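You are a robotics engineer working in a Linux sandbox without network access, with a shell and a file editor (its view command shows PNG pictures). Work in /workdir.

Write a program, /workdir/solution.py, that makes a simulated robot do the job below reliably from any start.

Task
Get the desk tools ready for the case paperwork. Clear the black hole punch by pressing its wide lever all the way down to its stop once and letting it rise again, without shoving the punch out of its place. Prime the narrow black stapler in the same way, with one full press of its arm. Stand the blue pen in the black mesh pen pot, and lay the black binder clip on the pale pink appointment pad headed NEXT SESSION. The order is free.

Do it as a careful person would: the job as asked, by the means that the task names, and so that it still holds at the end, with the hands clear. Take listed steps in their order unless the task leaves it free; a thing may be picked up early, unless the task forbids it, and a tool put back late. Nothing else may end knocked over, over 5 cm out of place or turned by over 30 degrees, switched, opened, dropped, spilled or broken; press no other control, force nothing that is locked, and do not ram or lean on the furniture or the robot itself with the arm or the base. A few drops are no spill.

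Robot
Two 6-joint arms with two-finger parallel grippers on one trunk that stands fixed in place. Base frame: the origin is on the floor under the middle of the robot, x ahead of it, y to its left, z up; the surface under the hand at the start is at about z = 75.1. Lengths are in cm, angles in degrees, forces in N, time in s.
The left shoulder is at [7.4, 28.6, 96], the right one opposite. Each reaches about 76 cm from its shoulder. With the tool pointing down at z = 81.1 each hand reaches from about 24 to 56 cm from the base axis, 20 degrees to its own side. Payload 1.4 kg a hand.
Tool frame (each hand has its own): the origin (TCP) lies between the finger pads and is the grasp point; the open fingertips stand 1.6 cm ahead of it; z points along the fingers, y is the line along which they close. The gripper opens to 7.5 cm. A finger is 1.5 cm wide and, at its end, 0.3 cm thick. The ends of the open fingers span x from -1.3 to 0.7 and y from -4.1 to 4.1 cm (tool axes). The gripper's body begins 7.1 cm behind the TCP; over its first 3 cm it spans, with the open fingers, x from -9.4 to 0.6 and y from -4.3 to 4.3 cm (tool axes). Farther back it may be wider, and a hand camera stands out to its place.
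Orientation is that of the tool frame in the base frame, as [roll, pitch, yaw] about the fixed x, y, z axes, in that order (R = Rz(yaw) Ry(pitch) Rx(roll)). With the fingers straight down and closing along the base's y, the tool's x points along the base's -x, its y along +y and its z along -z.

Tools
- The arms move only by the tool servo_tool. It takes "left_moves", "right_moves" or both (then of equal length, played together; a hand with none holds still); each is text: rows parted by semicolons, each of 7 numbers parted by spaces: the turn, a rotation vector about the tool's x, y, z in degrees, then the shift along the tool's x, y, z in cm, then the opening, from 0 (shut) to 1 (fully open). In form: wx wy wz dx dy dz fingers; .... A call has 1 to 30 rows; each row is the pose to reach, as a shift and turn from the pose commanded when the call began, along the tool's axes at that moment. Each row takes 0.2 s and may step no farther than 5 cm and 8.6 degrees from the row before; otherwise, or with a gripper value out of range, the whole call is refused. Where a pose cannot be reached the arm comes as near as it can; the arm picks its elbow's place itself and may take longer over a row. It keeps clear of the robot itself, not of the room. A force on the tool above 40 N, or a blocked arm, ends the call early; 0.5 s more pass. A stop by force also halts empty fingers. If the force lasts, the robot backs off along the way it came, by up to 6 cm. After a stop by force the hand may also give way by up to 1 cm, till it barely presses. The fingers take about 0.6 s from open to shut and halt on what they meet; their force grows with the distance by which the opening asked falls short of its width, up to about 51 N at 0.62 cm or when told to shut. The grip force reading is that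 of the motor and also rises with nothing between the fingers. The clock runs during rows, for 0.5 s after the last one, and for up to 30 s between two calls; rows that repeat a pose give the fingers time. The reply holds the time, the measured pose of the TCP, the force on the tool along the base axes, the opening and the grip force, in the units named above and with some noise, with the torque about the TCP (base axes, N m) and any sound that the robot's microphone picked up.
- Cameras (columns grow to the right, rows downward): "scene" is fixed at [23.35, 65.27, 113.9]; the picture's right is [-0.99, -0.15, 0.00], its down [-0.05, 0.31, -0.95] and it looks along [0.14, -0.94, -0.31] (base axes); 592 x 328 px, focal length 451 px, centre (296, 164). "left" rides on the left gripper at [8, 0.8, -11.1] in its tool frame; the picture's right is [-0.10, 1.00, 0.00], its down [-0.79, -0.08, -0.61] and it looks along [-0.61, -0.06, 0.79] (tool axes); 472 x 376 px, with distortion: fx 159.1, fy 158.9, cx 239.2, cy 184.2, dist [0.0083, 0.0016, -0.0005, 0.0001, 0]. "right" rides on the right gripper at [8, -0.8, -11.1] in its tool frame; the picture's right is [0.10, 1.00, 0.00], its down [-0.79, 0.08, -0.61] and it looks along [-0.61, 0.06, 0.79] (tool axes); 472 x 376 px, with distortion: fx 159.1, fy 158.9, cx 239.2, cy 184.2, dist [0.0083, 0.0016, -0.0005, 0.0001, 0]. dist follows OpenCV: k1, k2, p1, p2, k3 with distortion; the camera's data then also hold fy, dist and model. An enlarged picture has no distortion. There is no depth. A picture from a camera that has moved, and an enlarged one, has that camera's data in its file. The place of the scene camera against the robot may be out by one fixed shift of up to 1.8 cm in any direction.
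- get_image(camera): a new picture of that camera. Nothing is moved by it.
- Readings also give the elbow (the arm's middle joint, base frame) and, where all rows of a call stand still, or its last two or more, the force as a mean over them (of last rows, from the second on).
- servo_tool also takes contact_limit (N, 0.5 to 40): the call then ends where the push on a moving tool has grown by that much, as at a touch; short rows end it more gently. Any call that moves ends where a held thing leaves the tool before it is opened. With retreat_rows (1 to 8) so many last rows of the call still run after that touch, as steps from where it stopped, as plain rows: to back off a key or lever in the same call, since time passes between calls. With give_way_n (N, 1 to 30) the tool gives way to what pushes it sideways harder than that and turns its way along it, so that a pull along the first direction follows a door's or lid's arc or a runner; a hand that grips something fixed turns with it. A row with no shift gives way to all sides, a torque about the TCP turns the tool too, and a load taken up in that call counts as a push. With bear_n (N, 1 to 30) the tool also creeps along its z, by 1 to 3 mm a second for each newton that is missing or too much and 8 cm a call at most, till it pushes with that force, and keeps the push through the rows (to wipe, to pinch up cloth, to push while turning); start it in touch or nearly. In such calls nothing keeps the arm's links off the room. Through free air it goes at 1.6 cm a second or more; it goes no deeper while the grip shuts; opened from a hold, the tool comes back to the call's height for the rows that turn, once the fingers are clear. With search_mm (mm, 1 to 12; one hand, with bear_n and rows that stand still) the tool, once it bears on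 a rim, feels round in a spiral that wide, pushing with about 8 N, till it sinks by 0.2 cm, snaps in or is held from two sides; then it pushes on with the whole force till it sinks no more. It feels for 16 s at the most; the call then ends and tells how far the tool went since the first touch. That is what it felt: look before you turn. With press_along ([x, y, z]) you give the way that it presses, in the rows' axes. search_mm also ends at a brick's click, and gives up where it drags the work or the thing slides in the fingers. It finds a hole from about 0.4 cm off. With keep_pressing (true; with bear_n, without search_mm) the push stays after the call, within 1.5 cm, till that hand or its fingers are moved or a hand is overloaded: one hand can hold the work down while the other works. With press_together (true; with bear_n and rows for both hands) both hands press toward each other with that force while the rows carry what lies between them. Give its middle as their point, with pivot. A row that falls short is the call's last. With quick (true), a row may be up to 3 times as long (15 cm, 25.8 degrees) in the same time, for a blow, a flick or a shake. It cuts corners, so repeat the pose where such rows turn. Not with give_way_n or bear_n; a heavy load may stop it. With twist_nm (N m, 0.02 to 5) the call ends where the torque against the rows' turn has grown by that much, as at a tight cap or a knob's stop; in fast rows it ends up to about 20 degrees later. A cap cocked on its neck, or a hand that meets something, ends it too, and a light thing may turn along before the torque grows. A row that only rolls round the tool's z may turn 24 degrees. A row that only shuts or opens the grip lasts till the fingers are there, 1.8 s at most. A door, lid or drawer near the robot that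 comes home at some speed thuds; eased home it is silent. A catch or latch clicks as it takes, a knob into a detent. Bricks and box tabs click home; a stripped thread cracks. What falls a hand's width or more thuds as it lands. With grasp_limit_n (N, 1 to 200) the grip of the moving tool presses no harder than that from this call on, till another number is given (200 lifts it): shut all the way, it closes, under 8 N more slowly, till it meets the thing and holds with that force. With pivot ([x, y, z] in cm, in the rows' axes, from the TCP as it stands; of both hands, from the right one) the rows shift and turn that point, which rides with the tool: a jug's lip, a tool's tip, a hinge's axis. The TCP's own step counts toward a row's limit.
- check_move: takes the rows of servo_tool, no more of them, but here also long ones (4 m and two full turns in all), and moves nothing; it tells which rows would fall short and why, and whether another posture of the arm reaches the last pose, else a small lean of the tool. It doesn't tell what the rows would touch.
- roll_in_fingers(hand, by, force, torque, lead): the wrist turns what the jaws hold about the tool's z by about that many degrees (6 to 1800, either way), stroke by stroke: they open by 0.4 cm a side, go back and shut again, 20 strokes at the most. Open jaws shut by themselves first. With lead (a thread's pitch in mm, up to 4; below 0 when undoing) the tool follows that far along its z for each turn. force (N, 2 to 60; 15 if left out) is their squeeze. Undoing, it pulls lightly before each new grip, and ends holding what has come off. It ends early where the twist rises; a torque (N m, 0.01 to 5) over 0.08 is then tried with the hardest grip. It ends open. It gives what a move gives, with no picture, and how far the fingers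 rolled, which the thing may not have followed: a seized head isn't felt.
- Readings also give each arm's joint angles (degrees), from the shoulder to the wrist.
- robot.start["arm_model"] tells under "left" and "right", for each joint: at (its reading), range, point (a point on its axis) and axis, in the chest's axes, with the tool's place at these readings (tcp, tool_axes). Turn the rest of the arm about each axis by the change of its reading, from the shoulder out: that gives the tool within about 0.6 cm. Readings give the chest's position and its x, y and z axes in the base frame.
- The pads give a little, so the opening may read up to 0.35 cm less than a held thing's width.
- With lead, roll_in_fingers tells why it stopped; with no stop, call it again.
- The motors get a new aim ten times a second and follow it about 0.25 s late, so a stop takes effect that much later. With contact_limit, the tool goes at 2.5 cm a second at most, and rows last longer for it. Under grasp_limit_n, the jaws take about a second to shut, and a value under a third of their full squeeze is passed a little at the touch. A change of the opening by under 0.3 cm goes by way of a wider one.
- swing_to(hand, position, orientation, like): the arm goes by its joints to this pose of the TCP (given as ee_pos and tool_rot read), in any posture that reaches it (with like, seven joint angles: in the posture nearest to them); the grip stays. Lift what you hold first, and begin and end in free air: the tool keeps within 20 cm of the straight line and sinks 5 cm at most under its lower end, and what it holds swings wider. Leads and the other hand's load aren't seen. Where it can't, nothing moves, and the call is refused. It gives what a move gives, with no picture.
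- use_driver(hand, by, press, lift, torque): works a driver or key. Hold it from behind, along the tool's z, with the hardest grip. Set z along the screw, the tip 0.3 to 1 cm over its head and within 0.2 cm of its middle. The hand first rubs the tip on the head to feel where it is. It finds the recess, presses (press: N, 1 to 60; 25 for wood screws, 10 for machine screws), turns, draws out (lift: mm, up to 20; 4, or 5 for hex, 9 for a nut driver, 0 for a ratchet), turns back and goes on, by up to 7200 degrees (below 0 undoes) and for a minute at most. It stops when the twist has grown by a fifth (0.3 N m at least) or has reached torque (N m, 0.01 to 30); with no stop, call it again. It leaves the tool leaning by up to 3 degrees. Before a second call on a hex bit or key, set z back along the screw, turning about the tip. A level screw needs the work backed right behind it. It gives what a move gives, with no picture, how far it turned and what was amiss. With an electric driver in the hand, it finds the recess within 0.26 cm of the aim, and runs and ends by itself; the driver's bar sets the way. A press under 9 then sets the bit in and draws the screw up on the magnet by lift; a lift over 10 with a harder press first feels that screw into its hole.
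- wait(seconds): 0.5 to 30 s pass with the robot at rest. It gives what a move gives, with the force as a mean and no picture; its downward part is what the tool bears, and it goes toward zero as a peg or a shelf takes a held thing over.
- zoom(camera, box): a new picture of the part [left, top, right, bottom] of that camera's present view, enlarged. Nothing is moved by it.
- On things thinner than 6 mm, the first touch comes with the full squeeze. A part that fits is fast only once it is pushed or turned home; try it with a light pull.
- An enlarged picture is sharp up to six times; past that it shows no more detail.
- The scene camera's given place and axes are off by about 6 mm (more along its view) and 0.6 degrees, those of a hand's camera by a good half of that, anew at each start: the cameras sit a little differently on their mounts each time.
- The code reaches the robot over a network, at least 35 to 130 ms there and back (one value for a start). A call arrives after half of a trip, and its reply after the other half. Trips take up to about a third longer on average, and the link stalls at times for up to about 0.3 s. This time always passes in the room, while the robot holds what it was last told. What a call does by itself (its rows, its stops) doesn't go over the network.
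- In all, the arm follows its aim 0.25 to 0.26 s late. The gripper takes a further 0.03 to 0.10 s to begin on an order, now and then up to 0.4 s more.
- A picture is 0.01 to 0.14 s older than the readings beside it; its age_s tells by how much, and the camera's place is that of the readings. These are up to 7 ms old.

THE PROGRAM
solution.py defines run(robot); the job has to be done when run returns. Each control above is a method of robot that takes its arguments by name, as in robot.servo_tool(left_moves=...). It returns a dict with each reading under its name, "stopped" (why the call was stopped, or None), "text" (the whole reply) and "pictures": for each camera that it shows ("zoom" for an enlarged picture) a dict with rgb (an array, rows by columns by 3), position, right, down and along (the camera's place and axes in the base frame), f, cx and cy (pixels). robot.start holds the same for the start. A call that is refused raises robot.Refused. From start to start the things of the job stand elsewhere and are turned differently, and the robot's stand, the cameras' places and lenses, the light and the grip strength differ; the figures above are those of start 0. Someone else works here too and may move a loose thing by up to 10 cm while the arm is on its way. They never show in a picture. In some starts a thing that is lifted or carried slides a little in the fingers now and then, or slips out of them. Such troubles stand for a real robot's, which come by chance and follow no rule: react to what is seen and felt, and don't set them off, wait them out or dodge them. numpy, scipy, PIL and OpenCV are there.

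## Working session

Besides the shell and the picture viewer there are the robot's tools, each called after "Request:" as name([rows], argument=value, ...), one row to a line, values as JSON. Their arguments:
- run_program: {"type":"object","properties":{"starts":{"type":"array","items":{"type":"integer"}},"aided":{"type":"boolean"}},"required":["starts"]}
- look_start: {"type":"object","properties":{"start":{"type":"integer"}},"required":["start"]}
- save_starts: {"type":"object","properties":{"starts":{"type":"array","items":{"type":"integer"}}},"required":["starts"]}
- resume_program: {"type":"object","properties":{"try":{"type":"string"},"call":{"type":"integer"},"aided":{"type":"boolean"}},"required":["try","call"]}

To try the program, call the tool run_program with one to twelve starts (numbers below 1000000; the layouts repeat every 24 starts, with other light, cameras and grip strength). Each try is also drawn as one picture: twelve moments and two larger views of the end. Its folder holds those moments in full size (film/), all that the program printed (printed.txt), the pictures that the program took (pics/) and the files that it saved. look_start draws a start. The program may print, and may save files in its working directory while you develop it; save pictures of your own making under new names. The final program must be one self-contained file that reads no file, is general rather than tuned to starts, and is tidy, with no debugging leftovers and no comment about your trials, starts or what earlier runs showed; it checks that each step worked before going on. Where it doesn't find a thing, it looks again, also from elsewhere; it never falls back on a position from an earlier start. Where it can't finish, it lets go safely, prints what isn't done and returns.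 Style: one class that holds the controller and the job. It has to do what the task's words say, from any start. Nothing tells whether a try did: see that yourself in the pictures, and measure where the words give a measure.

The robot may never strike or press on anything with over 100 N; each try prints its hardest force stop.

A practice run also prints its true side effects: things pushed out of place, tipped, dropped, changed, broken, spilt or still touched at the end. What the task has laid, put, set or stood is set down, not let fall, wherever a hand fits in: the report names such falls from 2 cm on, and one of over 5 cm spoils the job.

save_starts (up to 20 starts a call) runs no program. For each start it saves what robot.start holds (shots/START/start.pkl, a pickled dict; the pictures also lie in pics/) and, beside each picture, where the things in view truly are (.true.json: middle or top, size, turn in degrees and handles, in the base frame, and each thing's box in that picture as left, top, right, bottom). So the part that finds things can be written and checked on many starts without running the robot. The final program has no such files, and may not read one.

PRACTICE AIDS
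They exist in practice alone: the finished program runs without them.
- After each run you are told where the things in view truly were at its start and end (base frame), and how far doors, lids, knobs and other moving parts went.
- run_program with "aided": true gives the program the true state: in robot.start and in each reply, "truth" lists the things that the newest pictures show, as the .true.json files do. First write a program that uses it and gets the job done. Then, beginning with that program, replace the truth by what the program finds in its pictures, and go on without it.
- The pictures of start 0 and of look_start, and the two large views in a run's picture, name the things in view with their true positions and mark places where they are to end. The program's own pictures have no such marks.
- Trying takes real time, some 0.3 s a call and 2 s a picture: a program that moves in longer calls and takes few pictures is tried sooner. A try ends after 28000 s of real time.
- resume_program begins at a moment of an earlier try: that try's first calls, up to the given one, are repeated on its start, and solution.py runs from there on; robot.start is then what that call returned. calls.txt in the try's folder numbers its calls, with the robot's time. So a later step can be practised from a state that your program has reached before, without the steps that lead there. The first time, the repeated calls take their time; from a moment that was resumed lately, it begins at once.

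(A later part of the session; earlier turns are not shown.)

```bash
cd /workdir; cat src/a_head.py src/b_core.py
```

```text
"""Press the hole punch and the stapler, lay the binder clip on the pad, stand the pen in its pot.

Things are found by fitting the outlines of simple solids to the pictures. Every fit feeds one
Kalman filter, which holds the places of the things together with the errors of the arms and the
cameras, so the hands are steered by where they truly are. Lengths are in cm, angles in degrees,
and a pose is a 4 x 4 matrix.
"""
from itertools import chain, islice, product
from types import SimpleNamespace

import cv2
import numpy as np
from scipy.spatial.transform import Rotation

DESK = 75.1
WORK_AREA = np.array([[12.0, -44.0], [82.0, 40.0]])
CELL = 0.5
SIDE = {"left": 1, "right": -1}
OTHER = {"left": "right", "right": "left"}
FULL_GAP = 7.5
TIP = 1.6

# The links of an arm, for its inverse kinematics, and the ranges of its six joints. The elbow
# is kept from stretching, where the force read from the motors means nothing.
ARM_BASE = np.array([6.0, 30.0, 96.0])
SHOULDER_OUT, UPPER_ARM, FOREARM, ELBOW_BEND, WRIST_LINK = 2.0, 26.4, 25.23, 13.77, 7.4
WRIST_IN_TOOL = np.array([-4.3, 0.0, -16.67])
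JOINT_RANGE = np.array([[-148, -88, 34, -88, 2, -118], [173, 118, 175, 88, 178, 118]])
BEAM = np.array([[-16.0, -42.0, 78.0], [15.5, 42.0, 85.0]])


def first(items):
    return items[0]


def turn(vector):
    """Rotation matrix of a rotation vector."""
    return cv2.Rodrigues(np.radians(np.asarray(vector, float)))[0]


def turn_vector(matrix):
    return Rotation.from_matrix(matrix[:3, :3]).as_rotvec(degrees=True)


def pose(position=(0, 0, 0), rotation=(0, 0, 0)):
    """Pose from a position and a rotation matrix or vector."""
    result = np.eye(4)
    result[:3, :3] = rotation if np.ndim(rotation) == 2 else turn(rotation)
    result[:3, 3] = position
    return result


def nudge(change):
    return pose(change[:3], change[3:])


def apply(frame, points):
    return np.asarray(points) @ frame[:3, :3].T + frame[:3, 3]


def raised(frame, height):
    return pose((0, 0, height)) @ frame


def lying(x, y, yaw, level=DESK):
    return pose((x, y, level), (0, 0, yaw))


def flattened(frame, level=DESK):
    return lying(frame[0, 3], frame[1, 3], bearing(frame[:3, 0]), level)


def bearing(vector):
    return np.degrees(np.arctan2(vector[1], vector[0]))


def tool_pose(point, heading, pitch, held_at=(0, 0, 0)):
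    """Fingers down with the camera behind them, leaning by pitch toward the heading, and the
    point held_at of the tool frame at the given point."""
    axes = turn((0, 0, heading)) @ turn((0, -pitch, 0)) @ np.diag([-1.0, 1.0, -1.0])
    return pose(np.asarray(point) - axes @ held_at, axes)


def gap_between(first, second):
    """Distance and angle between two poses."""
    step = np.linalg.inv(first) @ second
    return np.linalg.norm(step[:3, 3]), np.linalg.norm(turn_vector(step))


def straight(start, goal, step=1.0):
    """Poses along the straight way from start to goal, at most step cm and 3 * step degrees apart."""
    shift, spin = goal[:3, 3] - start[:3, 3], turn_vector(np.linalg.inv(start) @ goal)
    count = max(1, int(np.ceil(max(np.linalg.norm(shift), np.linalg.norm(spin) / 3) / step)))
    return [pose(start[:3, 3] + part * shift, start[:3, :3] @ turn(part * spin))
            for part in np.arange(1, count + 1) / count]


def slab(back, front, half_width, bottom, top, radius=0.0):
    """Corners of a box with rounded upright edges."""
    angles = np.radians([0, 45, 90] if radius else [0])
    return np.array([(x + way * radius * np.cos(a), side * (half_width - radius + radius * np.sin(a)), z)
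                     for x, way in ((back + radius, -1), (front - radius, 1))
                     for side, a, z in product((1, -1), angles, (bottom, top))])


def mirrored(*corners):
    """Corners of a solid that is symmetric about its x-z plane."""
    return np.array([(x, side * y, z) for x, y, z in corners for side in (1, -1)], float)


def drum(radius, bottom, top):
    angles = np.linspace(0, 2 * np.pi, 28, endpoint=False)
    return np.array([(radius * np.cos(a), radius * np.sin(a), z) for a in angles for z in (bottom, top)])


def rod(*sections):
    """Corners of a lying round rod from its (x, radius) sections."""
    angles = np.linspace(0, 2 * np.pi, 12, endpoint=False)
    return np.array([(x, r * np.cos(a), PEN_RADIUS + r * np.sin(a)) for x, r in sections for a in angles])


def leaning_pen(foot, rim, end):
    """Pose of a pen with one end at a point of the pot's floor, passing a point of its rim."""
    foot, rim = np.r_[foot, POT_FLOOR], np.r_[rim, POT_HEIGHT]
    up = (rim - foot) / np.linalg.norm(rim - foot)
    axes = turn((0, 0, bearing(up))) @ turn((0, -np.degrees(np.arcsin(up[2])), 0)) @ turn((0, 0, 180 * end))
    return pose(foot + PEN_HALF * up, axes) @ pose((0, 0, -PEN_RADIUS))


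def circle(radius, count):
    return [radius * turn((0, 0, angle))[:2, 0] for angle in np.arange(0, 360, 360 / count)]


def sample(image, pixels):
    """Values of an image at an array of pixel places with two leading axes; zero outside it."""
    pixels = pixels.astype(np.float32)
    return cv2.remap(image, pixels[..., 0], pixels[..., 1], cv2.INTER_LINEAR)


# Each thing stands on z = 0 of its own frame, with x toward its front. It is drawn in layers of
# convex solids: (channel, solids), where the channel tells how the layer differs from the desk.
PEN_RADIUS, PEN_HALF, BARREL = 0.5, 7.1, (-6.15, 1.85)
POT_RADIUS, POT_HEIGHT, POT_FLOOR = 4.0, 9.85, 0.4
PAD_HEIGHT = 0.9
LEVER = [(-3.35, 5.15, 3.65), (-0.75, 5.1, 5.9), (2.75, 5.1, 7.05), (4.75, 4.85, 7.4)]
SHAPES = {
    "punch": [("dark", [slab(-5.25, 5.25, 5.75, 0.25, 1.4, 0.95), slab(-4.3, -0.6, 5.1, 1.0, 3.6, 0.4)]
               + [mirrored(a, b, np.add(a, (0.15, 0, -0.55)), np.add(b, (0.15, 0, -0.55)))
                  for a, b in zip(LEVER, LEVER[1:])])],
    "stapler": [("dark", [slab(-7.5, 7.5, 1.9, 0.2, 0.6, 1.1), slab(-7.05, -4.5, 1.3, 0.6, 3.2, 0.2),
                          mirrored((-7.15, 1.35, 3.0), (-6.9, 1.1, 4.05), (-6.35, 1.75, 3.2), (-4.0, 1.25, 4.85),
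                                   (0, 1.35, 5.55), (0, 1.9, 4.35), (4.0, 1.3, 5.85), (6.0, 1.7, 4.95),
                                   (6.7, 0.8, 5.4), (6.75, 0.7, 4.35), (6.6, 0.95, 3.15), (-4.5, 1.1, 2.4))])],
    "pot": [("dark", [drum(POT_RADIUS, 0, POT_HEIGHT)]), ("dark", [drum(POT_RADIUS, 0, 0.8)])],
    "pad": [("pale", [slab(-6.35, 6.35, 4.15, PAD_HEIGHT - 0.1, PAD_HEIGHT)])],
    "pen": [("dark", [np.vstack([rod((-7.05, 0.22), (-6.0, 0.48), (5.3, 0.5), (7.0, 0.1)),
                                 mirrored((-7.05, 0.2, 0), (-6.0, 0.45, 0), (5.3, 0.45, 0), (7.0, 0.08, 0))])]),
            ("blue", [rod((BARREL[0], 0.45), (BARREL[1], 0.45))])],
    "clip": [("dark", [mirrored((-0.95, 1.6, 0), (-0.95, 1.6, 1.7), (0.1, 1.6, 1.7), (0.1, 1.6, 0),
                                (1.05, 1.6, 0.35), (1.05, 1.6, 1.0))])],
}
POT_RINGS = [drum(POT_RADIUS, POT_HEIGHT - 0.6, POT_HEIGHT), drum(POT_RADIUS, 0, 0.8)]
CLIP_WIRES = [mirrored((1.5, 0.8, 0.4), (1.5, 0.8, 1.1), (4.2, 0.6, 0.4), (4.2, 0.6, 1.1))]
FINGER = np.array([(0.65, 0, TIP), (-0.55, 0, TIP), (0.65, 0.22, TIP), (-0.55, 0.22, TIP),
                   (0.7, 0, -0.2), (-1.8, 0, -0.2), (0.7, 0.6, -0.2), (-1.8, 0.6, -0.2)])
FINGER_ROOT = np.array([(0.7, 0, -0.2), (-1.8, 0, -0.2), (0.7, 0.6, -0.2), (0.7, 0, -7.1), (0.7, 2.4, -7.1),
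                        (0.7, 2.4, -5.0), (-9.4, 0, -5.5), (-9.4, 1.8, -5.5)])
GRIPPER_BODY = [slab(-9.4, 0.2, 4.6, -10.5, -6.8), slab(-7.0, -2.0, 3.5, -18.0, -10.0)]

# For the search: the grid's step, the headings to try, and a point that lies inside the thing.
SEARCH = {"punch": (1.0, np.arange(-180, 180, 12), (0, 0, 1.5)),
          "stapler": (0.8, np.arange(-180, 180, 9), (-2, 0, 4)),
          "pot": (0.8, np.zeros(1), (0, 0, 0.4)),
          "pad": (1.0, np.arange(-90, 90, 10), (0, 0, PAD_HEIGHT)),
          "pen": (0.5, np.arange(-180, 180, 6), (-1, 0, PEN_RADIUS)),
          "clip": (0.5, np.arange(-180, 180, 20), (0, 0, 0.8))}
EDGE_CONTRAST = {"dark": 0.14, "pale": 0.07, "blue": 0.14}
SHAPE_SLACK = {"punch": 0.08, "stapler": 0.08, "pot": 0.07, "pad": 0.13, "pen": 0.11, "clip": 0.11,
               "left": 0.03, "right": 0.03}
ANYWHERE_ON_DESK = np.array([5.0, 5.0, 0.0, 0.0, 0.0, 30.0])
ARM_PLAY = np.array([0.2, 0.2, 0.2, 0.45, 0.45, 0.45])
LEAST_SUPPORT = {"punch": 0.7, "stapler": 0.7, "pot": 0.6, "pad": 0.75, "pen": 0.65, "clip": 0.7}
SURE_SUPPORT = {"punch": 0.8, "stapler": 0.8, "pot": 0.75, "pad": 0.88, "pen": 0.7, "clip": 0.8}
FIT_SPREAD = np.array([2.0, 2.0, 0.8, 2.5, 2.5, 20.0])
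SURPRISE = 30.0
MOVED_RADIUS = 13.0

# Boxes around the things, and spheres (x, y, z, radius) around a finger and the rest of the hand.
EXTENT = {"punch": [(-5.25, -5.75, 0), (5.25, 5.75, 7.4)], "stapler": [(-7.5, -1.9, 0), (7.5, 1.9, 5.9)],
          "pot": [(-POT_RADIUS, -POT_RADIUS, 0), (POT_RADIUS, POT_RADIUS, POT_HEIGHT)],
          "pad": [(-6.35, -4.5, 0), (6.35, 4.5, PAD_HEIGHT)], "pen": [(-PEN_HALF, -0.6, 0), (PEN_HALF, 0.6, 1.0)],
          "clip": [(-1.1, -1.6, 0), (4.2, 1.6, 1.7)]}
EXTENT = {name: np.array(box, float) for name, box in EXTENT.items()}
BOXES = {name: box[None] for name, box in {**EXTENT, "beam": BEAM}.items()}
BOXES["punch"] = np.array([[(-5.25, -5.75, 0), (5.25, 5.75, 1.4)], [(-4.3, -5.15, 0), (-0.7, 5.15, 5.9)],
                           [(-0.7, -5.15, 0), (4.9, 5.15, 7.4)]])
FINGER_EDGES = np.array([[(0.6, 0.15, 1.5), (-0.5, 0.15, 1.5)], [(0.6, 0.5, -0.2), (-1.7, 0.5, -0.2)],
                         [(0.6, 2.3, -5.0), (-9.3, 1.7, -5.5)], [(0.6, 2.3, -7.0), (-9.3, 1.7, -7.0)]])
FINGER_SPHERES = np.array([(*point, 0.1) for edge in [FINGER_EDGES[0], *np.linspace(*FINGER_EDGES[1:3], 5), FINGER_EDGES[3]]
                           for point in np.linspace(*edge, 2 + int(np.ptp(edge[:, 0]) / 2))])
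HAND_SPHERES = np.array([(x, y, -8.5, 1.4) for x in np.linspace(-8.1, -0.7, 5) for y in (-3, -1, 1, 3)]
                        + [(2.5, 0, -12.0, 1.2), (5.0, 0, -12.0, 1.2), (8.3, 0.5, -11.7, 1.8), (8.3, -0.5, -11.7, 1.8),
                           (-4.3, 0, -12.5, 4.0), (-4.3, 0, -17.0, 5.0), (-4.3, 0, -23.0, 6.0)])
BEAM_MARGIN = 0.7
UNKNOWN_HEIGHT = 5.0
SPINE = {"pen": np.linspace((-PEN_HALF, 0, PEN_RADIUS), (PEN_HALF, 0, PEN_RADIUS), 9),
         "clip": mirrored((-0.5, 1.0, 0.5), (0.5, 1.0, 0.5), (3.7, 0.3, 0.8))}
SPINE_RADIUS = 0.5
VIEW_ANGLE = 17.0

# Levers: hinge, place to press and full turn. Loose things: where they go, their width in the
# grip, the opening with which to take them, the height of the fingertips over the desk and
# how far the hand may go on to make sure of that.
LEVERS = {"stapler": (np.array([-5.85, 0, 2.4]), np.array([4.0, 0, 5.8]), 9.0),
          "punch": (np.array([-2.9, 0, 3.4]), np.array([3.5, 0, 7.15]), 16.0)}
LOOSE = {"clip": SimpleNamespace(home="pad", width=3.2, opening=4.8, height=0.3, further=0.1,
                                 leans=(0, -6, 6, -12, 12)),
         "pen": SimpleNamespace(home="pot", width=1.0, opening=2.8, height=0.0, further=0.5,
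                                leans=(0, -9, 9, -18, 18, -27, 27))}
HOVER = 8.0
GRIP_FORCE = 25.0
LEAST_PRESS, MOST_PRESS = 10.0, 32.0
AWKWARD = 5.0
LOOKOUTS = [(44, 4), (44, -14), (28, -4), (58, -20), (58, 12), (42, 22), (28, -22)]
PENS_IN_POT = np.array([leaning_pen(foot, rim, end) for foot in circle(3.3, 16) + circle(1.7, 8) + [(0, 0)]
                        for rim in circle(3.2, 24) for end in (0, 1)])
JOBS = {"stapler": "priming the stapler", "punch": "clearing the hole punch",
        "clip": "laying the binder clip on the pad", "pen": "standing the pen in the pot"}


class DeskJob:
    """Controller of the two arms and the cameras, and the job done with them."""

    def __init__(self, robot):
        self.robot = robot
        self.reading = robot.start
        self.model = robot.start["arm_model"]
        self.read_pose = {}
        self.take_reading(robot.start)
        self.mount = {hand: np.linalg.inv(self.read_pose[hand]) @ self.camera_reading(robot.start["pictures"][hand])
                      for hand in SIDE}
        self.opening = {hand: 1.0 for hand in SIDE}
        self.things = {name: SimpleNamespace(anchor=None, hand=None, lying=True, last_place=None, direct=False,
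                                             planned_grip=None, taken_at=None)
                       for name in SHAPES}
        self.final_grasps = {name: list(self.grasps(name, True)) for name in LOOSE}
        self.pressed = set()
        self.aim, self.failed = None, []
        self.desk_tint = {}
        cells = np.stack(np.meshgrid(*[np.arange(a, b, CELL) for a, b in WORK_AREA.T], indexing="ij"), -1)
        self.cells = np.dstack([cells, np.full(cells.shape[:2], DESK)])
        self.bare = np.zeros(cells.shape[:2])

        spreads = {("mount", "scene"): [1.3] * 3 + [0.7] * 3}
        for hand in SIDE:
            spreads["arm", hand] = [0.8, 1.0, 1.2, 1.5, 2.0, 2.0] + [0.7] * 3
            spreads["play", hand] = ARM_PLAY
            spreads["mount", hand] = [0.3] * 3 + [0.35] * 3
        spreads.update({name: ANYWHERE_ON_DESK for name in SHAPES})
        ends = np.cumsum([len(spread) for spread in spreads.values()])
        self.slot = {key: np.arange(end - len(spread), end) for (key, spread), end in zip(spreads.items(), ends)}
        self.state = np.zeros(ends[-1])
        self.cover = np.diag(np.concatenate(list(spreads.values())) ** 2)

    # ---------------------------------------------------------------- arms

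    def take_reading(self, reply):
        self.reading = reply
        for hand in SIDE:
            axes = Rotation.from_euler("xyz", reply[f"{hand}_tool_rot"], degrees=True).as_matrix()
            self.read_pose[hand] = pose(reply[f"{hand}_ee_pos"], axes)

    def joints(self, hand):
        return np.delete(self.reading[f"{hand}_joint angles"], 2)

    def gap(self, hand):
        return self.reading[f"{hand}_finger_gap"]

    def forward(self, hand, joints):
        """Pose of the tool at these joint angles, and its change per degree of each joint."""
        model = self.model[hand]
        chain, hinges = pose((0, 0, ARM_BASE[2])), []
        for angle, index in zip(joints, (0, 1, 3, 4, 5, 6)):
            point, axis = np.array(model["point"][index]), np.array(model["axis"][index])
            hinges.append((apply(chain, point), chain[:3, :3] @ axis))
            spin = turn(axis * (angle - model["at"][index]))
            chain = chain @ pose(point - spin @ point, spin)
        tool = chain @ pose(model["tcp"], np.transpose(model["tool_axes"]))
        points, axes = map(np.array, zip(*hinges))
        return tool, np.hstack([np.radians(np.cross(axes, tool[:3, 3] - points)), axes]).T

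    @staticmethod
    def inverse(hand, tool):
        """Joint angles for a pose of the tool."""
        side = SIDE[hand]
        wrist = apply(tool, WRIST_IN_TOOL) - ARM_BASE * (1, side, 1)
        out = np.array([wrist[0], wrist[1], 0]) / np.hypot(wrist[0], wrist[1])
        across = np.array([-out[1], out[0], 0])
        fingers = tool[:3, 2]
        link = fingers - across * (fingers @ across)
        link /= np.linalg.norm(link)
        hinge = wrist - WRIST_LINK * link
        far, high = hinge @ out - SHOULDER_OUT, hinge[2]
        cosine = (far ** 2 + high ** 2 - UPPER_ARM ** 2 - FOREARM ** 2) / (2 * UPPER_ARM * FOREARM)
        bend = np.arccos(np.clip(cosine, -1, 1))
        shoulder = bearing((high, far)) - bearing((UPPER_ARM + FOREARM * np.cos(bend), FOREARM * np.sin(bend)))
        elbow = np.degrees(bend) + ELBOW_BEND
        pitch = (bearing((link[2], link @ out)) - shoulder - elbow + 180) % 360 - 180
        unrolled = link[2] * out - (link @ out) * np.array([0, 0, 1])
        return np.array([-side * bearing(out), shoulder, elbow, pitch,
                         90 + side * np.degrees(np.arcsin(fingers @ across)),
                         side * bearing((unrolled @ tool[:3, 0], unrolled @ tool[:3, 1]))])

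    def joint_margin(self, hand, tool):
        """How far the joints stay from the ends of their ranges when the tool truly has this pose."""
        offsets = self.state[self.slot["arm", hand]]
        joints = self.inverse(hand, pose(-offsets[6:]) @ tool) - offsets[:6]
        return min((joints - JOINT_RANGE[0]).min(), (JOINT_RANGE[1] - joints).min())

    def arm_error(self, hand, jacobian, state):
        """Shift and turn from where the tool is read to where it truly is."""
        offsets = state[self.slot["arm", hand]]
        return jacobian @ offsets[:6] + np.r_[offsets[6:], 0, 0, 0] + state[self.slot["play", hand]]

    def tool(self, hand, state=None, jacobian=None):
        """True pose of a tool."""
        if jacobian is None:
            jacobian = self.forward(hand, self.joints(hand))[1]
        error = self.arm_error(hand, jacobian, self.state if state is None else state)
        read = self.read_pose[hand]
        return pose(read[:3, 3] + error[:3], turn(error[3:]) @ read[:3, :3])

    def as_read(self, hand, tool):
        """What the readings show when the tool truly has this pose."""
        error = self.arm_error(hand, self.forward(hand, self.inverse(hand, tool))[1], self.state)
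        return pose(tool[:3, 3] - error[:3], turn(-error[3:]) @ tool[:3, :3])

    # ---------------------------------------------------------------- the filter

    def frame(self, name, state=None, tools=None):
        """Pose of a thing, on the desk or in a hand; the name of a hand stands for its fingers."""
        state = self.state if state is None else state
        hand = name if name in SIDE else self.things[name].hand
        tool = hand and (tools[hand] if tools else self.tool(hand, state))
        if name in SIDE:
            return tool
        change, anchor = nudge(state[self.slot[name]]), self.things[name].anchor
        return tool @ change @ anchor if hand else anchor @ change

    def put(self, name, frame, hand=None, spread=ANYWHERE_ON_DESK):
        """Forget where a thing was and take it to be about here."""
        thing, slot = self.things[name], self.slot[name]
        thing.hand, thing.lying = hand, hand is None and frame[2, 2] > 0.999
        thing.anchor = np.linalg.inv(self.tool(hand)) @ frame if hand else frame
        self.state[slot] = 0
        self.cover[slot, :] = self.cover[:, slot] = 0
        self.cover[slot, slot] = np.square(spread)

    def loosen_play(self, hand, distance):
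        """The play in the joints is drawn anew as the arm moves."""
        slot, kept = self.slot["play", hand], np.exp(-distance / 25)
        self.state[slot] *= kept
        self.cover[slot, :] *= kept
        self.cover[:, slot] *= kept
        self.cover[slot, slot] += (1 - kept ** 2) * ARM_PLAY ** 2

    def placed(self, view, state, names):
        """Poses of the camera and of the named things for a state of the filter."""
        tools = {hand: self.tool(hand, state, view.jacobian[hand]) for hand in SIDE}
        carrier = tools[view.camera] @ self.mount[view.camera] if view.camera in SIDE else view.read_pose
        return (carrier @ nudge(state[self.slot["mount", view.camera]]),
                {name: self.frame(name, state, tools) for name in names})

    def solve(self, view, edges, state):
        """Best state for the edges of some things, its covariance, and how unlikely it is."""
        hands = {view.camera} | {self.things[name].hand for name in edges if name not in SIDE}
        keys = [(kind, hand) for hand in hands & set(SIDE) for kind in ("arm", "play")]
        keys += [("mount", view.camera)] + [name for name in edges if name not in SIDE]
        free = np.concatenate([self.slot[key] for key in keys])
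        free = free[self.cover[free, free] > 0]

        def misses(trial):
            camera, frames = self.placed(view, trial, edges)
            return np.concatenate([((self.project(view, camera, apply(frames[name], edge.points)) - edge.pixels)
                                    * edge.normals).sum(1) for name, edge in edges.items()])

        slack = np.concatenate([edge.slack for edge in edges.values()])
        share = np.concatenate([np.full(len(edge.slack), min(1, 15 / len(edge.slack))) for edge in edges.values()])
        miss, unit = misses(state), np.eye(len(state))
        slope = np.zeros((len(miss), len(state)))
        for index in free:
            slope[:, index] = (misses(state + 0.01 * unit[index]) - miss) / 0.01
        miss, left = miss + slope @ (self.state - state), miss
        for softness in (4, 2, 1, 1):
            weight = share / (slack ** 2 + (left / softness) ** 2)
            cover = np.linalg.solve(unit + self.cover @ (slope.T * weight) @ slope, self.cover)
            pull = -slope.T @ (weight * miss)
            change = cover @ pull
            left = miss + slope @ change
        surprise = change @ (pull - slope.T @ (weight * (slope @ change)))
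        return self.state + change, (cover + cover.T) / 2, surprise if np.median(abs(left) / slack) < 2 else np.inf
```

```bash
cd /workdir; cat src/c_vision.py
```

```text
    # ---------------------------------------------------------------- pictures

    @staticmethod
    def camera_reading(picture):
        axes = np.array([picture["right"], picture["down"], picture["along"]], float).T
        return pose(picture["position"], Rotation.from_matrix(axes).as_matrix())

    @staticmethod
    def project(view, camera, points):
        local = (points - camera[:3, 3]) @ camera[:3, :3]
        flat = local[..., :2] / np.maximum(local[..., 2:], 0.5)
        square = np.minimum((flat ** 2).sum(-1, keepdims=True), 6)
        return flat * (1 + view.lens[0] * square + view.lens[1] * square ** 2) * view.focal + view.centre

    def optics(self, camera, picture):
        return SimpleNamespace(
            camera=camera, read_pose=self.camera_reading(picture), size=np.array(picture["rgb"].shape[1::-1]),
            focal=np.array([picture["f"], picture.get("fy", picture["f"])]), lens=picture.get("dist", (0, 0)),
            centre=np.array([picture["cx"], picture["cy"]]) - 0.5,
            jacobian={hand: self.forward(hand, self.joints(hand))[1] for hand in SIDE})

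    def silhouette(self, view, camera, frame, solids, grow=0):
        mask = np.zeros(view.size[::-1], np.uint8)
        for solid in solids:
            corners = apply(frame, solid)
            if ((corners - camera[:3, 3]) @ camera[:3, 2]).max() > 1:
                pixels = np.clip(self.project(view, camera, corners), -5000, 5000)
                cv2.fillConvexPoly(mask, cv2.convexHull(pixels.round().astype(np.int32)), 1)
        return cv2.dilate(mask, np.ones((2 * grow + 1,) * 2, np.uint8)) > 0

    def fingers(self, hand, *solids):
        return [(solid + (0, self.gap(hand) / 2, 0)) * (1, side, 1) for solid in solids for side in (1, -1)]

    def layers(self, name):
        if name in SIDE:
            return [("dark", self.fingers(name, FINGER))]
        if name == "pot":
            return [("dark", POT_RINGS)]
        return SHAPES[name][-1:] if self.things[name].hand else SHAPES[name]

    def develop(self, camera, picture):
        """A picture with its optics, its channels and the part that no gripper hides."""
        view = self.optics(camera, picture)
        if camera in SIDE:
            self.read_pose[camera] = view.read_pose @ np.linalg.inv(self.mount[camera])
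        eye, tools = self.placed(view, self.state, SIDE)
        view.open = np.ones(view.size[::-1], bool)
        for hand, tool in tools.items():
            grow = int(view.focal[0] * (0.03 if hand == camera else 0.04))
            view.open &= ~self.silhouette(view, eye, tool, self.fingers(hand, FINGER, FINGER_ROOT) + GRIPPER_BODY, grow)
        view.colour = cv2.GaussianBlur(picture["rgb"].astype(np.float32), (0, 0), 0.8) + 6
        view.grey = view.colour[..., :2].mean(2)
        smooth = cv2.GaussianBlur(view.colour, (0, 0), 1.0)
        tint = smooth[..., ::2] / smooth[..., :2].mean(2, keepdims=True)
        spots = self.project(view, eye, self.cells)
        seen = sample(view.open.astype(np.float32), spots) > 0.99
        if camera not in self.desk_tint:
            tints, greys = sample(tint, spots)[seen], sample(view.grey, spots)[seen]
            tints = tints[greys > 0.8 * np.median(greys)]
            self.desk_tint[camera] = np.median(tints[tints[:, 1] < np.percentile(tints[:, 1], 60)], axis=0)
        view.tint = tint - self.desk_tint[camera]
        wood = view.open & (abs(view.tint) < (0.06, 0.09)).all(2)
        view.level = np.percentile(view.grey[wood], 70) if wood.any() else view.grey.mean()
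        view.wood = cv2.morphologyEx((wood & (view.grey > 0.4 * view.level)).astype(np.uint8), cv2.MORPH_OPEN,
                                     np.ones((3, 3), np.uint8))
        bluer = view.colour[..., 2] - float(self.desk_tint[camera][1]) * view.grey
        view.channel = {"dark": -view.grey, "pale": bluer * np.clip(view.grey / view.level, 0.65, 1),
                        "blue": view.colour[..., 2] - float(self.desk_tint[camera][1] + 0.2) * view.grey}
        return view

    def outline(self, view, camera, frame, solids, spacing):
        """Points along the joint outline of some solids, in their own frame, and its normals."""
        hulls = []
        for solid in solids:
            pixels = self.project(view, camera, apply(frame, solid)).astype(np.float32)
            order = cv2.convexHull(pixels, returnPoints=False)[:, 0]
            order = np.append(order, order[0])
            sides = np.diff(pixels[order], axis=0)
            lengths = np.hypot(*sides.T) + 1e-6
            hulls.append((solid[order], pixels[order], sides[:, ::-1] * (1, -1) / lengths[:, None], lengths))
        spacing = max(spacing, sum(hull[3].sum() for hull in hulls) / 600)
        points, normals = [], []
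        for corners, pixels, outward, lengths in hulls:
            marks = np.r_[0, np.cumsum(lengths)]
            along = np.arange(spacing / 2, marks[-1], spacing)
            side = np.searchsorted(marks, along, "right") - 1
            part = ((along - marks[side]) / lengths[side])[:, None]
            beyond = pixels[side] * (1 - part) + pixels[side + 1] * part + 1.5 * outward[side]
            outer = np.ones(len(along), bool)
            for _, other, other_outward, _ in hulls:
                outer &= (beyond @ other_outward.T - (other[:-1] * other_outward).sum(1)).max(1) > 0
            points.append((corners[side] * (1 - part) + corners[side + 1] * part)[outer])
            normals.append(outward[side][outer])
        return np.concatenate(points), np.concatenate(normals)

    def visible(self, view, name):
        """Where in a picture the outline of a thing can show: not at a gripper or another thing."""
        known = [other for other in SHAPES if other not in (name, "pad") and self.things[other].anchor is not None]
        eye, frames = self.placed(view, self.state, known + list(SIDE))
        if name in SIDE:
            roots = self.fingers(name, FINGER_ROOT)
            return (~self.silhouette(view, eye, frames[name], roots, int(view.focal[0] * 0.02))).astype(np.float32)
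        mask = view.open.copy()
        if not (name and self.things[name].hand):
            for other in known:
                mask &= ~self.silhouette(view, eye, frames[other], SHAPES[other][0][1], 1)
        return mask.astype(np.float32)

    def edges(self, view, name, camera, frame, visible, reach):
        """The edges in a picture within reach (cm) of a thing's outline, and how well they fit it."""
        depth = (frame[:3, 3] - camera[:3, 3]) @ camera[:3, 2]
        if depth < 5:
            return None
        scale = view.focal[0] / depth
        reach = np.ceil(max(2.5, reach * scale))
        offsets, width = np.arange(-reach - 1.5, reach + 1.6, 0.5), 6
        found, shown, total, supports = [], 0, 0, []
        for kind, solids in self.layers(name):
            points, normals = self.outline(view, camera, frame, solids, 2.5)
            if not len(points):
                return None
            pixels = self.project(view, camera, apply(frame, points))
            seen = sample(visible, pixels[:, None] + np.array([-2, 0, 3])[:, None] * normals[:, None]).min(1) > 0.99
            across = pixels[:, None] + offsets[:, None] * normals[:, None]
            profile, light = sample(view.channel[kind], across), sample(view.grey, across)
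            rise = (profile[:, :-width] - profile[:, width:]) / np.maximum(
                np.maximum(light[:, :-width], light[:, width:]), 0.5 * light.max(1, keepdims=True) + 1)
            inside = sample(visible, across) > 0.99
            rise *= inside[:, :-width] & inside[:, width:]
            places = offsets[width // 2:-width // 2]
            sharp = (profile[:, :-width] - profile[:, width:]) * (rise > EDGE_CONTRAST[kind])
            best = np.clip((sharp * (1 - 0.5 * (places / reach) ** 2)).argmax(1), 1, len(places) - 2)
            before, peak, after = (sharp[np.arange(len(best)), best + step] for step in (-1, 0, 1))
            shift = places[best] + 0.25 * np.clip((before - after) / np.minimum(before - 2 * peak + after, -1e-3), -1, 1)
            slack = np.hypot(0.7, scale * SHAPE_SLACK[name])
            good = seen & (peak > 0)
            found.append((points[good], normals[good], (pixels + shift[:, None] * normals)[good],
                          np.full(good.sum(), slack)))
            supports.append((good & (abs(shift) < 1.7 * slack)).sum() / max(seen.sum(), 1))
            shown, total = shown + seen.sum(), total + len(seen)
        points, normals, pixels, slack = map(np.concatenate, zip(*found))
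        if len(points) < 8:
            return None
        return SimpleNamespace(points=points, normals=normals, pixels=pixels, slack=slack, frame=frame,
                               support=min(supports), shown=shown / total)

    def refine(self, view, name, camera, frame, visible, reaches=(0.8, 0.6, 0.4, 0.3)):
        """Slide and turn a lying thing until its outline sits on the edges of the picture. A little
        lift and tilt stand in for the camera's error; the pose returned lies flat again."""
        change = np.zeros(6)
        for reach in reaches:
            edge = self.edges(view, name, camera, frame @ nudge(change), visible, reach)
            if edge is None:
                return None
            miss, *moved = [((self.project(view, camera, apply(frame @ nudge(change + step), edge.points)) - edge.pixels)
                             * edge.normals).sum(1) for step in np.vstack([np.zeros(6), 0.01 * np.eye(6)])]
            slope, step = (np.transpose(moved) - miss[:, None]) / 0.01, np.zeros(6)
            for softness in (3, 1.5, 1):
                weight = min(1, 30 / len(miss)) / (edge.slack ** 2 + ((miss + slope @ step) / softness) ** 2)
                step = -np.linalg.solve((slope.T * weight) @ slope + np.diag(FIT_SPREAD ** -2),
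                                        slope.T @ (weight * miss) + change / FIT_SPREAD ** 2)
            change = np.clip(change + step, -2.5 * FIT_SPREAD, 2.5 * FIT_SPREAD)
        edge = self.edges(view, name, camera, frame @ nudge(change), visible, 0.3)
        if edge:
            ray = edge.frame[:3, 3] - camera[:3, 3]
            place = camera[:3, 3] + ray * (DESK - camera[2, 3]) / ray[2]
            if name in LOOSE and self.margin_on_pad([place]) > 0:
                place += ray * PAD_HEIGHT / ray[2]
            edge.floating, edge.frame = edge.frame, pose(place, (0, 0, bearing(edge.frame[:3, 0])))
        return edge

    def candidates(self, view, name, camera, visible, near=None, radius=None, angle=180):
        """Poses at which a picture shows something like a thing, the best first: anywhere, or
        within a radius and an angle of a pose."""
        step, headings, core = SEARCH[name]
        level, (low, high) = DESK, WORK_AREA
        if near is not None:
            level, low, high = near[2, 3], near[:2, 3] - radius, near[:2, 3] + radius
            headings = bearing(near[:3, 0]) + headings[abs(headings) <= angle]
        grid = np.array(list(product(np.arange(low[0], high[0], step), np.arange(low[1], high[1], step), [level])))
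        pixels = self.project(view, camera, grid + (0, 0, core[2]))[None]
        kind = SHAPES[name][-1][0]
        value, light = sample(view.channel[kind], pixels)[0], sample(view.grey, pixels)[0]
        likely = light < 0.8 * view.level if kind == "dark" else value > 0.1 * light
        likely &= (sample(visible, pixels)[0] > 0.99) & ((grid - camera[:3, 3]) @ camera[:3, 2] > 5)
        if near is None and view.wood.any():
            desk = cv2.fillConvexPoly(np.zeros_like(view.grey), cv2.convexHull(cv2.findNonZero(view.wood)), 1)
            likely &= sample(desk, pixels)[0] > 0
        seeds, hits = grid[likely], []
        tiles = np.floor(seeds[:, :2] / 10)
        for tile in np.unique(tiles, axis=0):
            spots = seeds[(tiles == tile).all(1)]
            middle = spots.mean(0)
            scale = view.focal[0] / ((middle - camera[:3, 3]) @ camera[:3, 2])
            for heading in headings:
                frame = pose(middle, (0, 0, heading)) @ pose((-core[0], 0, 0))
                scores = []
                for kind, solids in SHAPES[name]:
                    points, normals = self.outline(view, camera, frame, solids, max(2.0, 0.9 * step * scale))
                    pixels = self.project(view, camera, apply(frame, points) + (spots - middle)[:, None])
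                    inner, outer = (pixels + way * max(1.5, 0.7 * step * scale) * normals for way in (-1, 1))
                    seen = np.minimum(sample(visible, inner), sample(visible, outer))
                    rise = ((sample(view.channel[kind], inner) - sample(view.channel[kind], outer))
                            / np.maximum(sample(view.grey, inner), sample(view.grey, outer)).clip(1))
                    votes = np.clip(rise / (3 * EDGE_CONTRAST[kind]), -0.3, 1) * seen
                    scores.append(votes.sum(1) / np.maximum(seen.sum(1), 0.7 * len(points) + 1))
                scores = np.mean(scores, axis=0)
                hits += [(scores[index], pose(spots[index] - middle) @ frame) for index in np.argsort(-scores)[:2]]
        chosen = []
        for score, frame in sorted(hits, key=lambda hit: -hit[0])[:200]:
            close = [other for other in chosen if np.linalg.norm(other[:3, 3] - frame[:3, 3]) < 3]
            if score > 0.3 and len(close) < 3 and all(other[:3, 0] @ frame[:3, 0] < 0.8 for other in close):
                chosen.append(frame)
        return chosen[:9]

    def looks_right(self, view, name, camera, frame, visible):
        """Whether the colours within and around an outline are those of the thing."""
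        within = self.silhouette(view, camera, frame, SHAPES[name][-1][1]) & view.open
        band = max(4, int(view.focal[0] / np.linalg.norm(frame[:3, 3] - camera[:3, 3])))
        around = self.silhouette(view, camera, frame, SHAPES[name][0][1], 2 + band) & (visible > 0)
        around &= ~self.silhouette(view, camera, frame, SHAPES[name][0][1], 2)
        if not within.any() or not around.any():
            return False
        red, blue = (view.tint[within] / self.desk_tint[view.camera] + 1).T
        light = np.median(view.grey[within]) / max(np.percentile(view.grey[around], 60), 1)
        if name == "pad":
            return light > 0.8 and 1.1 < np.median(blue) < 1.48 and 0.9 < np.median(red) < 1.08
        if name == "pen":
            return np.median(blue) > 1.2 and np.percentile(view.tint[around][:, 1], 40) < 0.1
        black = light < 0.75 and np.median(blue) > 0.97 and np.percentile(blue, 85) < 1.5
        if name == "clip":
            shaded_wood = (abs(view.tint) < (0.075, 0.11)).all(2) & (view.grey > 1.3 * np.median(view.grey[within]))
            ground = (shaded_wood | (view.grey > 0.75 * view.level))[around].mean()
            return (black and (ground > 0.7 or self.margin_on_pad([frame[:3, 3]]) > -1)
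                    and (band < 8 or self.wires(view, camera, frame, band) > 0.12))
        return black

    def wires(self, view, camera, frame, scale):
        """How much of the place of the clip's handles is filled by thin lines."""
        place = self.silhouette(view, camera, frame, CLIP_WIRES)
        shown = place & view.open & ~self.silhouette(view, camera, frame, SHAPES["clip"][0][1], 2)
        ground = cv2.medianBlur(view.grey.clip(0, 255).astype(np.uint8), scale // 2 * 2 + 1)
        return ((abs(view.grey - ground) > 0.14 * ground + 3) & shown).sum() / max(shown.sum(), 0.5 * place.sum(), 1)

    def has_room(self, name, frame):
        """Whether no other upright thing is known to stand at a place."""
        return all(self.box_distance(other, apply(np.linalg.inv(self.frame(other)), frame[:3, 3])) > 0.5
                   for other in self.on_desk() if other not in (name, "pad", *LOOSE))

    def recognise(self, view, name, *region):
        """Convincing fits of a lying thing to a picture, the best first. As the camera's height is
        unsure, the best one is also tried nearer and farther."""
        camera, visible = self.placed(view, self.state, ())[0], self.visible(view, name)

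        def convincing(frames):
            fits = [self.refine(view, name, camera, frame, visible) for frame in frames]
            fits = [fit for fit in fits if fit and fit.shown > 0.65 and fit.support > LEAST_SUPPORT[name]
                    and self.has_room(name, fit.frame) and self.looks_right(view, name, camera, fit.floating, visible)]
            return sorted(fits, key=lambda fit: -fit.support * np.sqrt(fit.shown))

        found = convincing(self.candidates(view, name, camera, visible, *region))
        if not found:
            return []
        ray = camera[:3, 3] - found[0].frame[:3, 3]
        resized = convincing(pose(lift * ray / ray[2]) @ found[0].frame for lift in (-1.5, 1.5))
        return [fit for fit in resized[:1] if fit.support > found[0].support + 0.04] + found

    def follow(self, view, name, radius, may_move=False):
        """Edges of a known thing at its place or else within a radius of it. If it may have been
        moved, a sure find that the errors of the arm cannot explain gives it a new place."""
        camera, frames = self.placed(view, self.state, [name])
        frame, visible = frames[name], self.visible(view, name)
        fits = [self.refine(view, name, camera, frame, visible, *reaches) for reaches in ((), [(0.35, 0.3, 0.3)])]
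        fits = sorted((fit for fit in fits if fit and fit.shown > 0.4 and fit.support > LEAST_SUPPORT[name] - 0.1),
                      key=lambda fit: -fit.support)
        here = next((fit for fit in fits if self.solve(view, {name: fit}, self.state)[2] < SURPRISE), None)
        if here and here.support > LEAST_SUPPORT[name] + 0.05:
            return here
        for fit in self.recognise(view, name, frame, radius, 90)[:1]:
            if self.solve(view, {name: fit}, self.state)[2] < SURPRISE:
                return fit
            if may_move and fit.support > max(SURE_SUPPORT[name], here.support + 0.1 if here else 0):
                self.put(name, fit.frame)
                return fit
        return here

    def absorb(self, view, edges, support=0.5):
        """Update the filter with the edges found in a picture; returns the names that fit."""
        state = self.state
        for reach in (0.5, 0.3):
            if edges:
                state = self.solve(view, edges, state)[0]
                camera, frames = self.placed(view, state, edges)
                edges = {name: self.edges(view, name, camera, frames[name], self.visible(view, name), reach)
                         for name in edges}
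                edges = {name: edge for name, edge in edges.items() if edge}
        edges = {name: edge for name, edge in edges.items() if edge.support > support}
        if edges:
            self.state, self.cover, _ = self.solve(view, edges, state)
        return set(edges)

    def snap(self, camera, points=None):
        """A new picture, enlarged around the given points if there are any."""
        if points is None:
            return self.develop(camera, self.robot.get_image(camera=camera)["pictures"][camera])
        whole = self.optics(camera, self.robot.start["pictures"][camera])
        pixels = self.project(whole, self.placed(whole, self.state, ())[0], points)
        low, high = np.clip([pixels.min(0), pixels.max(0)], 0, whole.size)
        half = whole.size / 2 * np.clip(((high - low) / whole.size).max(), 0.25, 1)
        middle = np.clip((low + high) / 2, half, whole.size - half)
        box = [int(edge) for edge in (*(middle - half), *(middle + half))]
        return self.develop(camera, self.robot.zoom(camera=camera, box=box)["pictures"]["zoom"])

    def bounds(self, name, margin, above=0):
        """Corners of a box around a thing."""
        low, high = EXTENT[name] + [[-margin, -margin, 0], [margin, margin, above]]
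        return apply(self.frame(name), list(product(*zip(low, high))))

    def on_desk(self):
        return [name for name, thing in self.things.items() if thing.anchor is not None and thing.lying]

    def learn(self, view, wanted=(), radius=4):
        """Fit the known things to a picture and update the filter; returns the names of those seen."""
        fits = {name: self.follow(view, name, radius if name in wanted else 4, name in wanted) for name in self.on_desk()}
        return self.absorb(view, {name: fit for name, fit in fits.items() if fit})

    def look(self, camera, wanted=(), points=None):
        """Take a picture and learn from it. The wanted things are searched for if they are not
        where they were. Returns the names of the things seen."""
        view = self.snap(camera, points)
        seen = self.learn(view, wanted, MOVED_RADIUS if points is None else 4)
        seen |= {name for name in wanted if self.things[name].anchor is None and self.discover(view, name)}
        if points is None and camera in SIDE and len(seen) > 1:
            self.map_bare_desk(view)
        return seen

    def discover(self, view, name):
        """Search a whole picture for a thing; a find counts once an enlarged picture bears it out."""
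        tried = []
        for fit in self.recognise(view, name):
            if len(tried) == 3 or any(np.linalg.norm(fit.frame[:3, 3] - place) < 2 for place in tried):
                continue
            tried.append(fit.frame[:3, 3])
            self.put(name, fit.frame)
            close = self.snap(view.camera, self.bounds(name, 3))
            for sure in self.recognise(close, name, fit.frame, 1.5)[:1]:
                self.put(name, sure.frame)
                if (sure.support > SURE_SUPPORT[name] and self.solve(close, {name: sure}, self.state)[2] < SURPRISE
                        and self.absorb(close, {name: sure})):
                    return True
            self.things[name].anchor = None
        return False

    def look_closely(self, camera, name):
        """Measure a thing anew in an enlarged picture; tells whether it is still about there."""
        self.put(name, self.frame(name), spread=(0.6, 0.6, 0, 0, 0, 6))
        return name in self.look(camera, [name], self.bounds(name, 3))

    def look_at_fingers(self, hand):
        """Find how the camera sits on its hand from where it sees the fingertips. That needs a
        light ground behind both of them."""
        tips = np.concatenate(self.fingers(hand, FINGER))
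        view = self.snap(hand, apply(self.tool(hand), np.vstack([tips + (2, 1.5, 0), tips - (1, 1.5, 0)])))
        camera, frames = self.placed(view, self.state, [hand])
        edge = self.edges(view, hand, camera, frames[hand], self.visible(view, hand), 0.9)
        return bool(edge and self.absorb(view, {hand: edge}, 0.88))

    def barrel_votes(self, view, frames):
        """For each pose of the pen, the length (cm) of blue barrel that a picture shows there,
        less the length along which it shows none."""
        camera = self.placed(view, self.state, ())[0]
        marks = np.array([(x, 0, PEN_RADIUS, 1) for x in np.linspace(*BARREL, 17)])
        points = (frames @ marks.T).transpose(0, 2, 1)[..., :3]
        pixels = self.project(view, camera, points)
        scale = view.focal[0] / np.maximum((points[:, 1:] - camera[:3, 3]) @ camera[:3, 2], 3)
        steps, middles = np.diff(pixels, axis=1), (pixels[:, 1:] + pixels[:, :-1]) / 2
        lengths = np.linalg.norm(steps, axis=2) + 1e-6
        across = steps[..., ::-1] * (1, -1) * (scale / lengths)[..., None]
        blue = cv2.GaussianBlur((view.tint[..., 1] > 0.75 * self.desk_tint[view.camera][1]).astype(np.float32),
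                                (0, 0), 0.15 * np.median(scale))
        weight = lengths / scale * sample(view.open.astype(np.float32), middles)
        votes = []
        for offset in np.arange(-0.8, 0.81, 0.2):
            left, middle, right = (sample(blue, middles + (offset + side) * across) for side in (-1, 0, 1))
            votes.append(((np.minimum(2 * (middle - np.maximum(left, right)), 1) - 0.35) * weight).sum(1))
        return np.max(votes, axis=0)

    def map_bare_desk(self, view):
        """Note where a picture shows bare wood, and where something else."""
        camera = self.placed(view, self.state, ())[0]
        spots = self.project(view, camera, self.cells)
        rays = self.cells - camera[:3, 3]
        seen = (sample(self.visible(view, None), spots) > 0.99) & (rays @ camera[:3, 2] > 5)
        weight = seen * (rays[..., 2] / np.linalg.norm(rays, axis=2)) ** 4
        self.bare += weight * np.where(sample(view.wood, spots) > 0, 1, -0.5)
```

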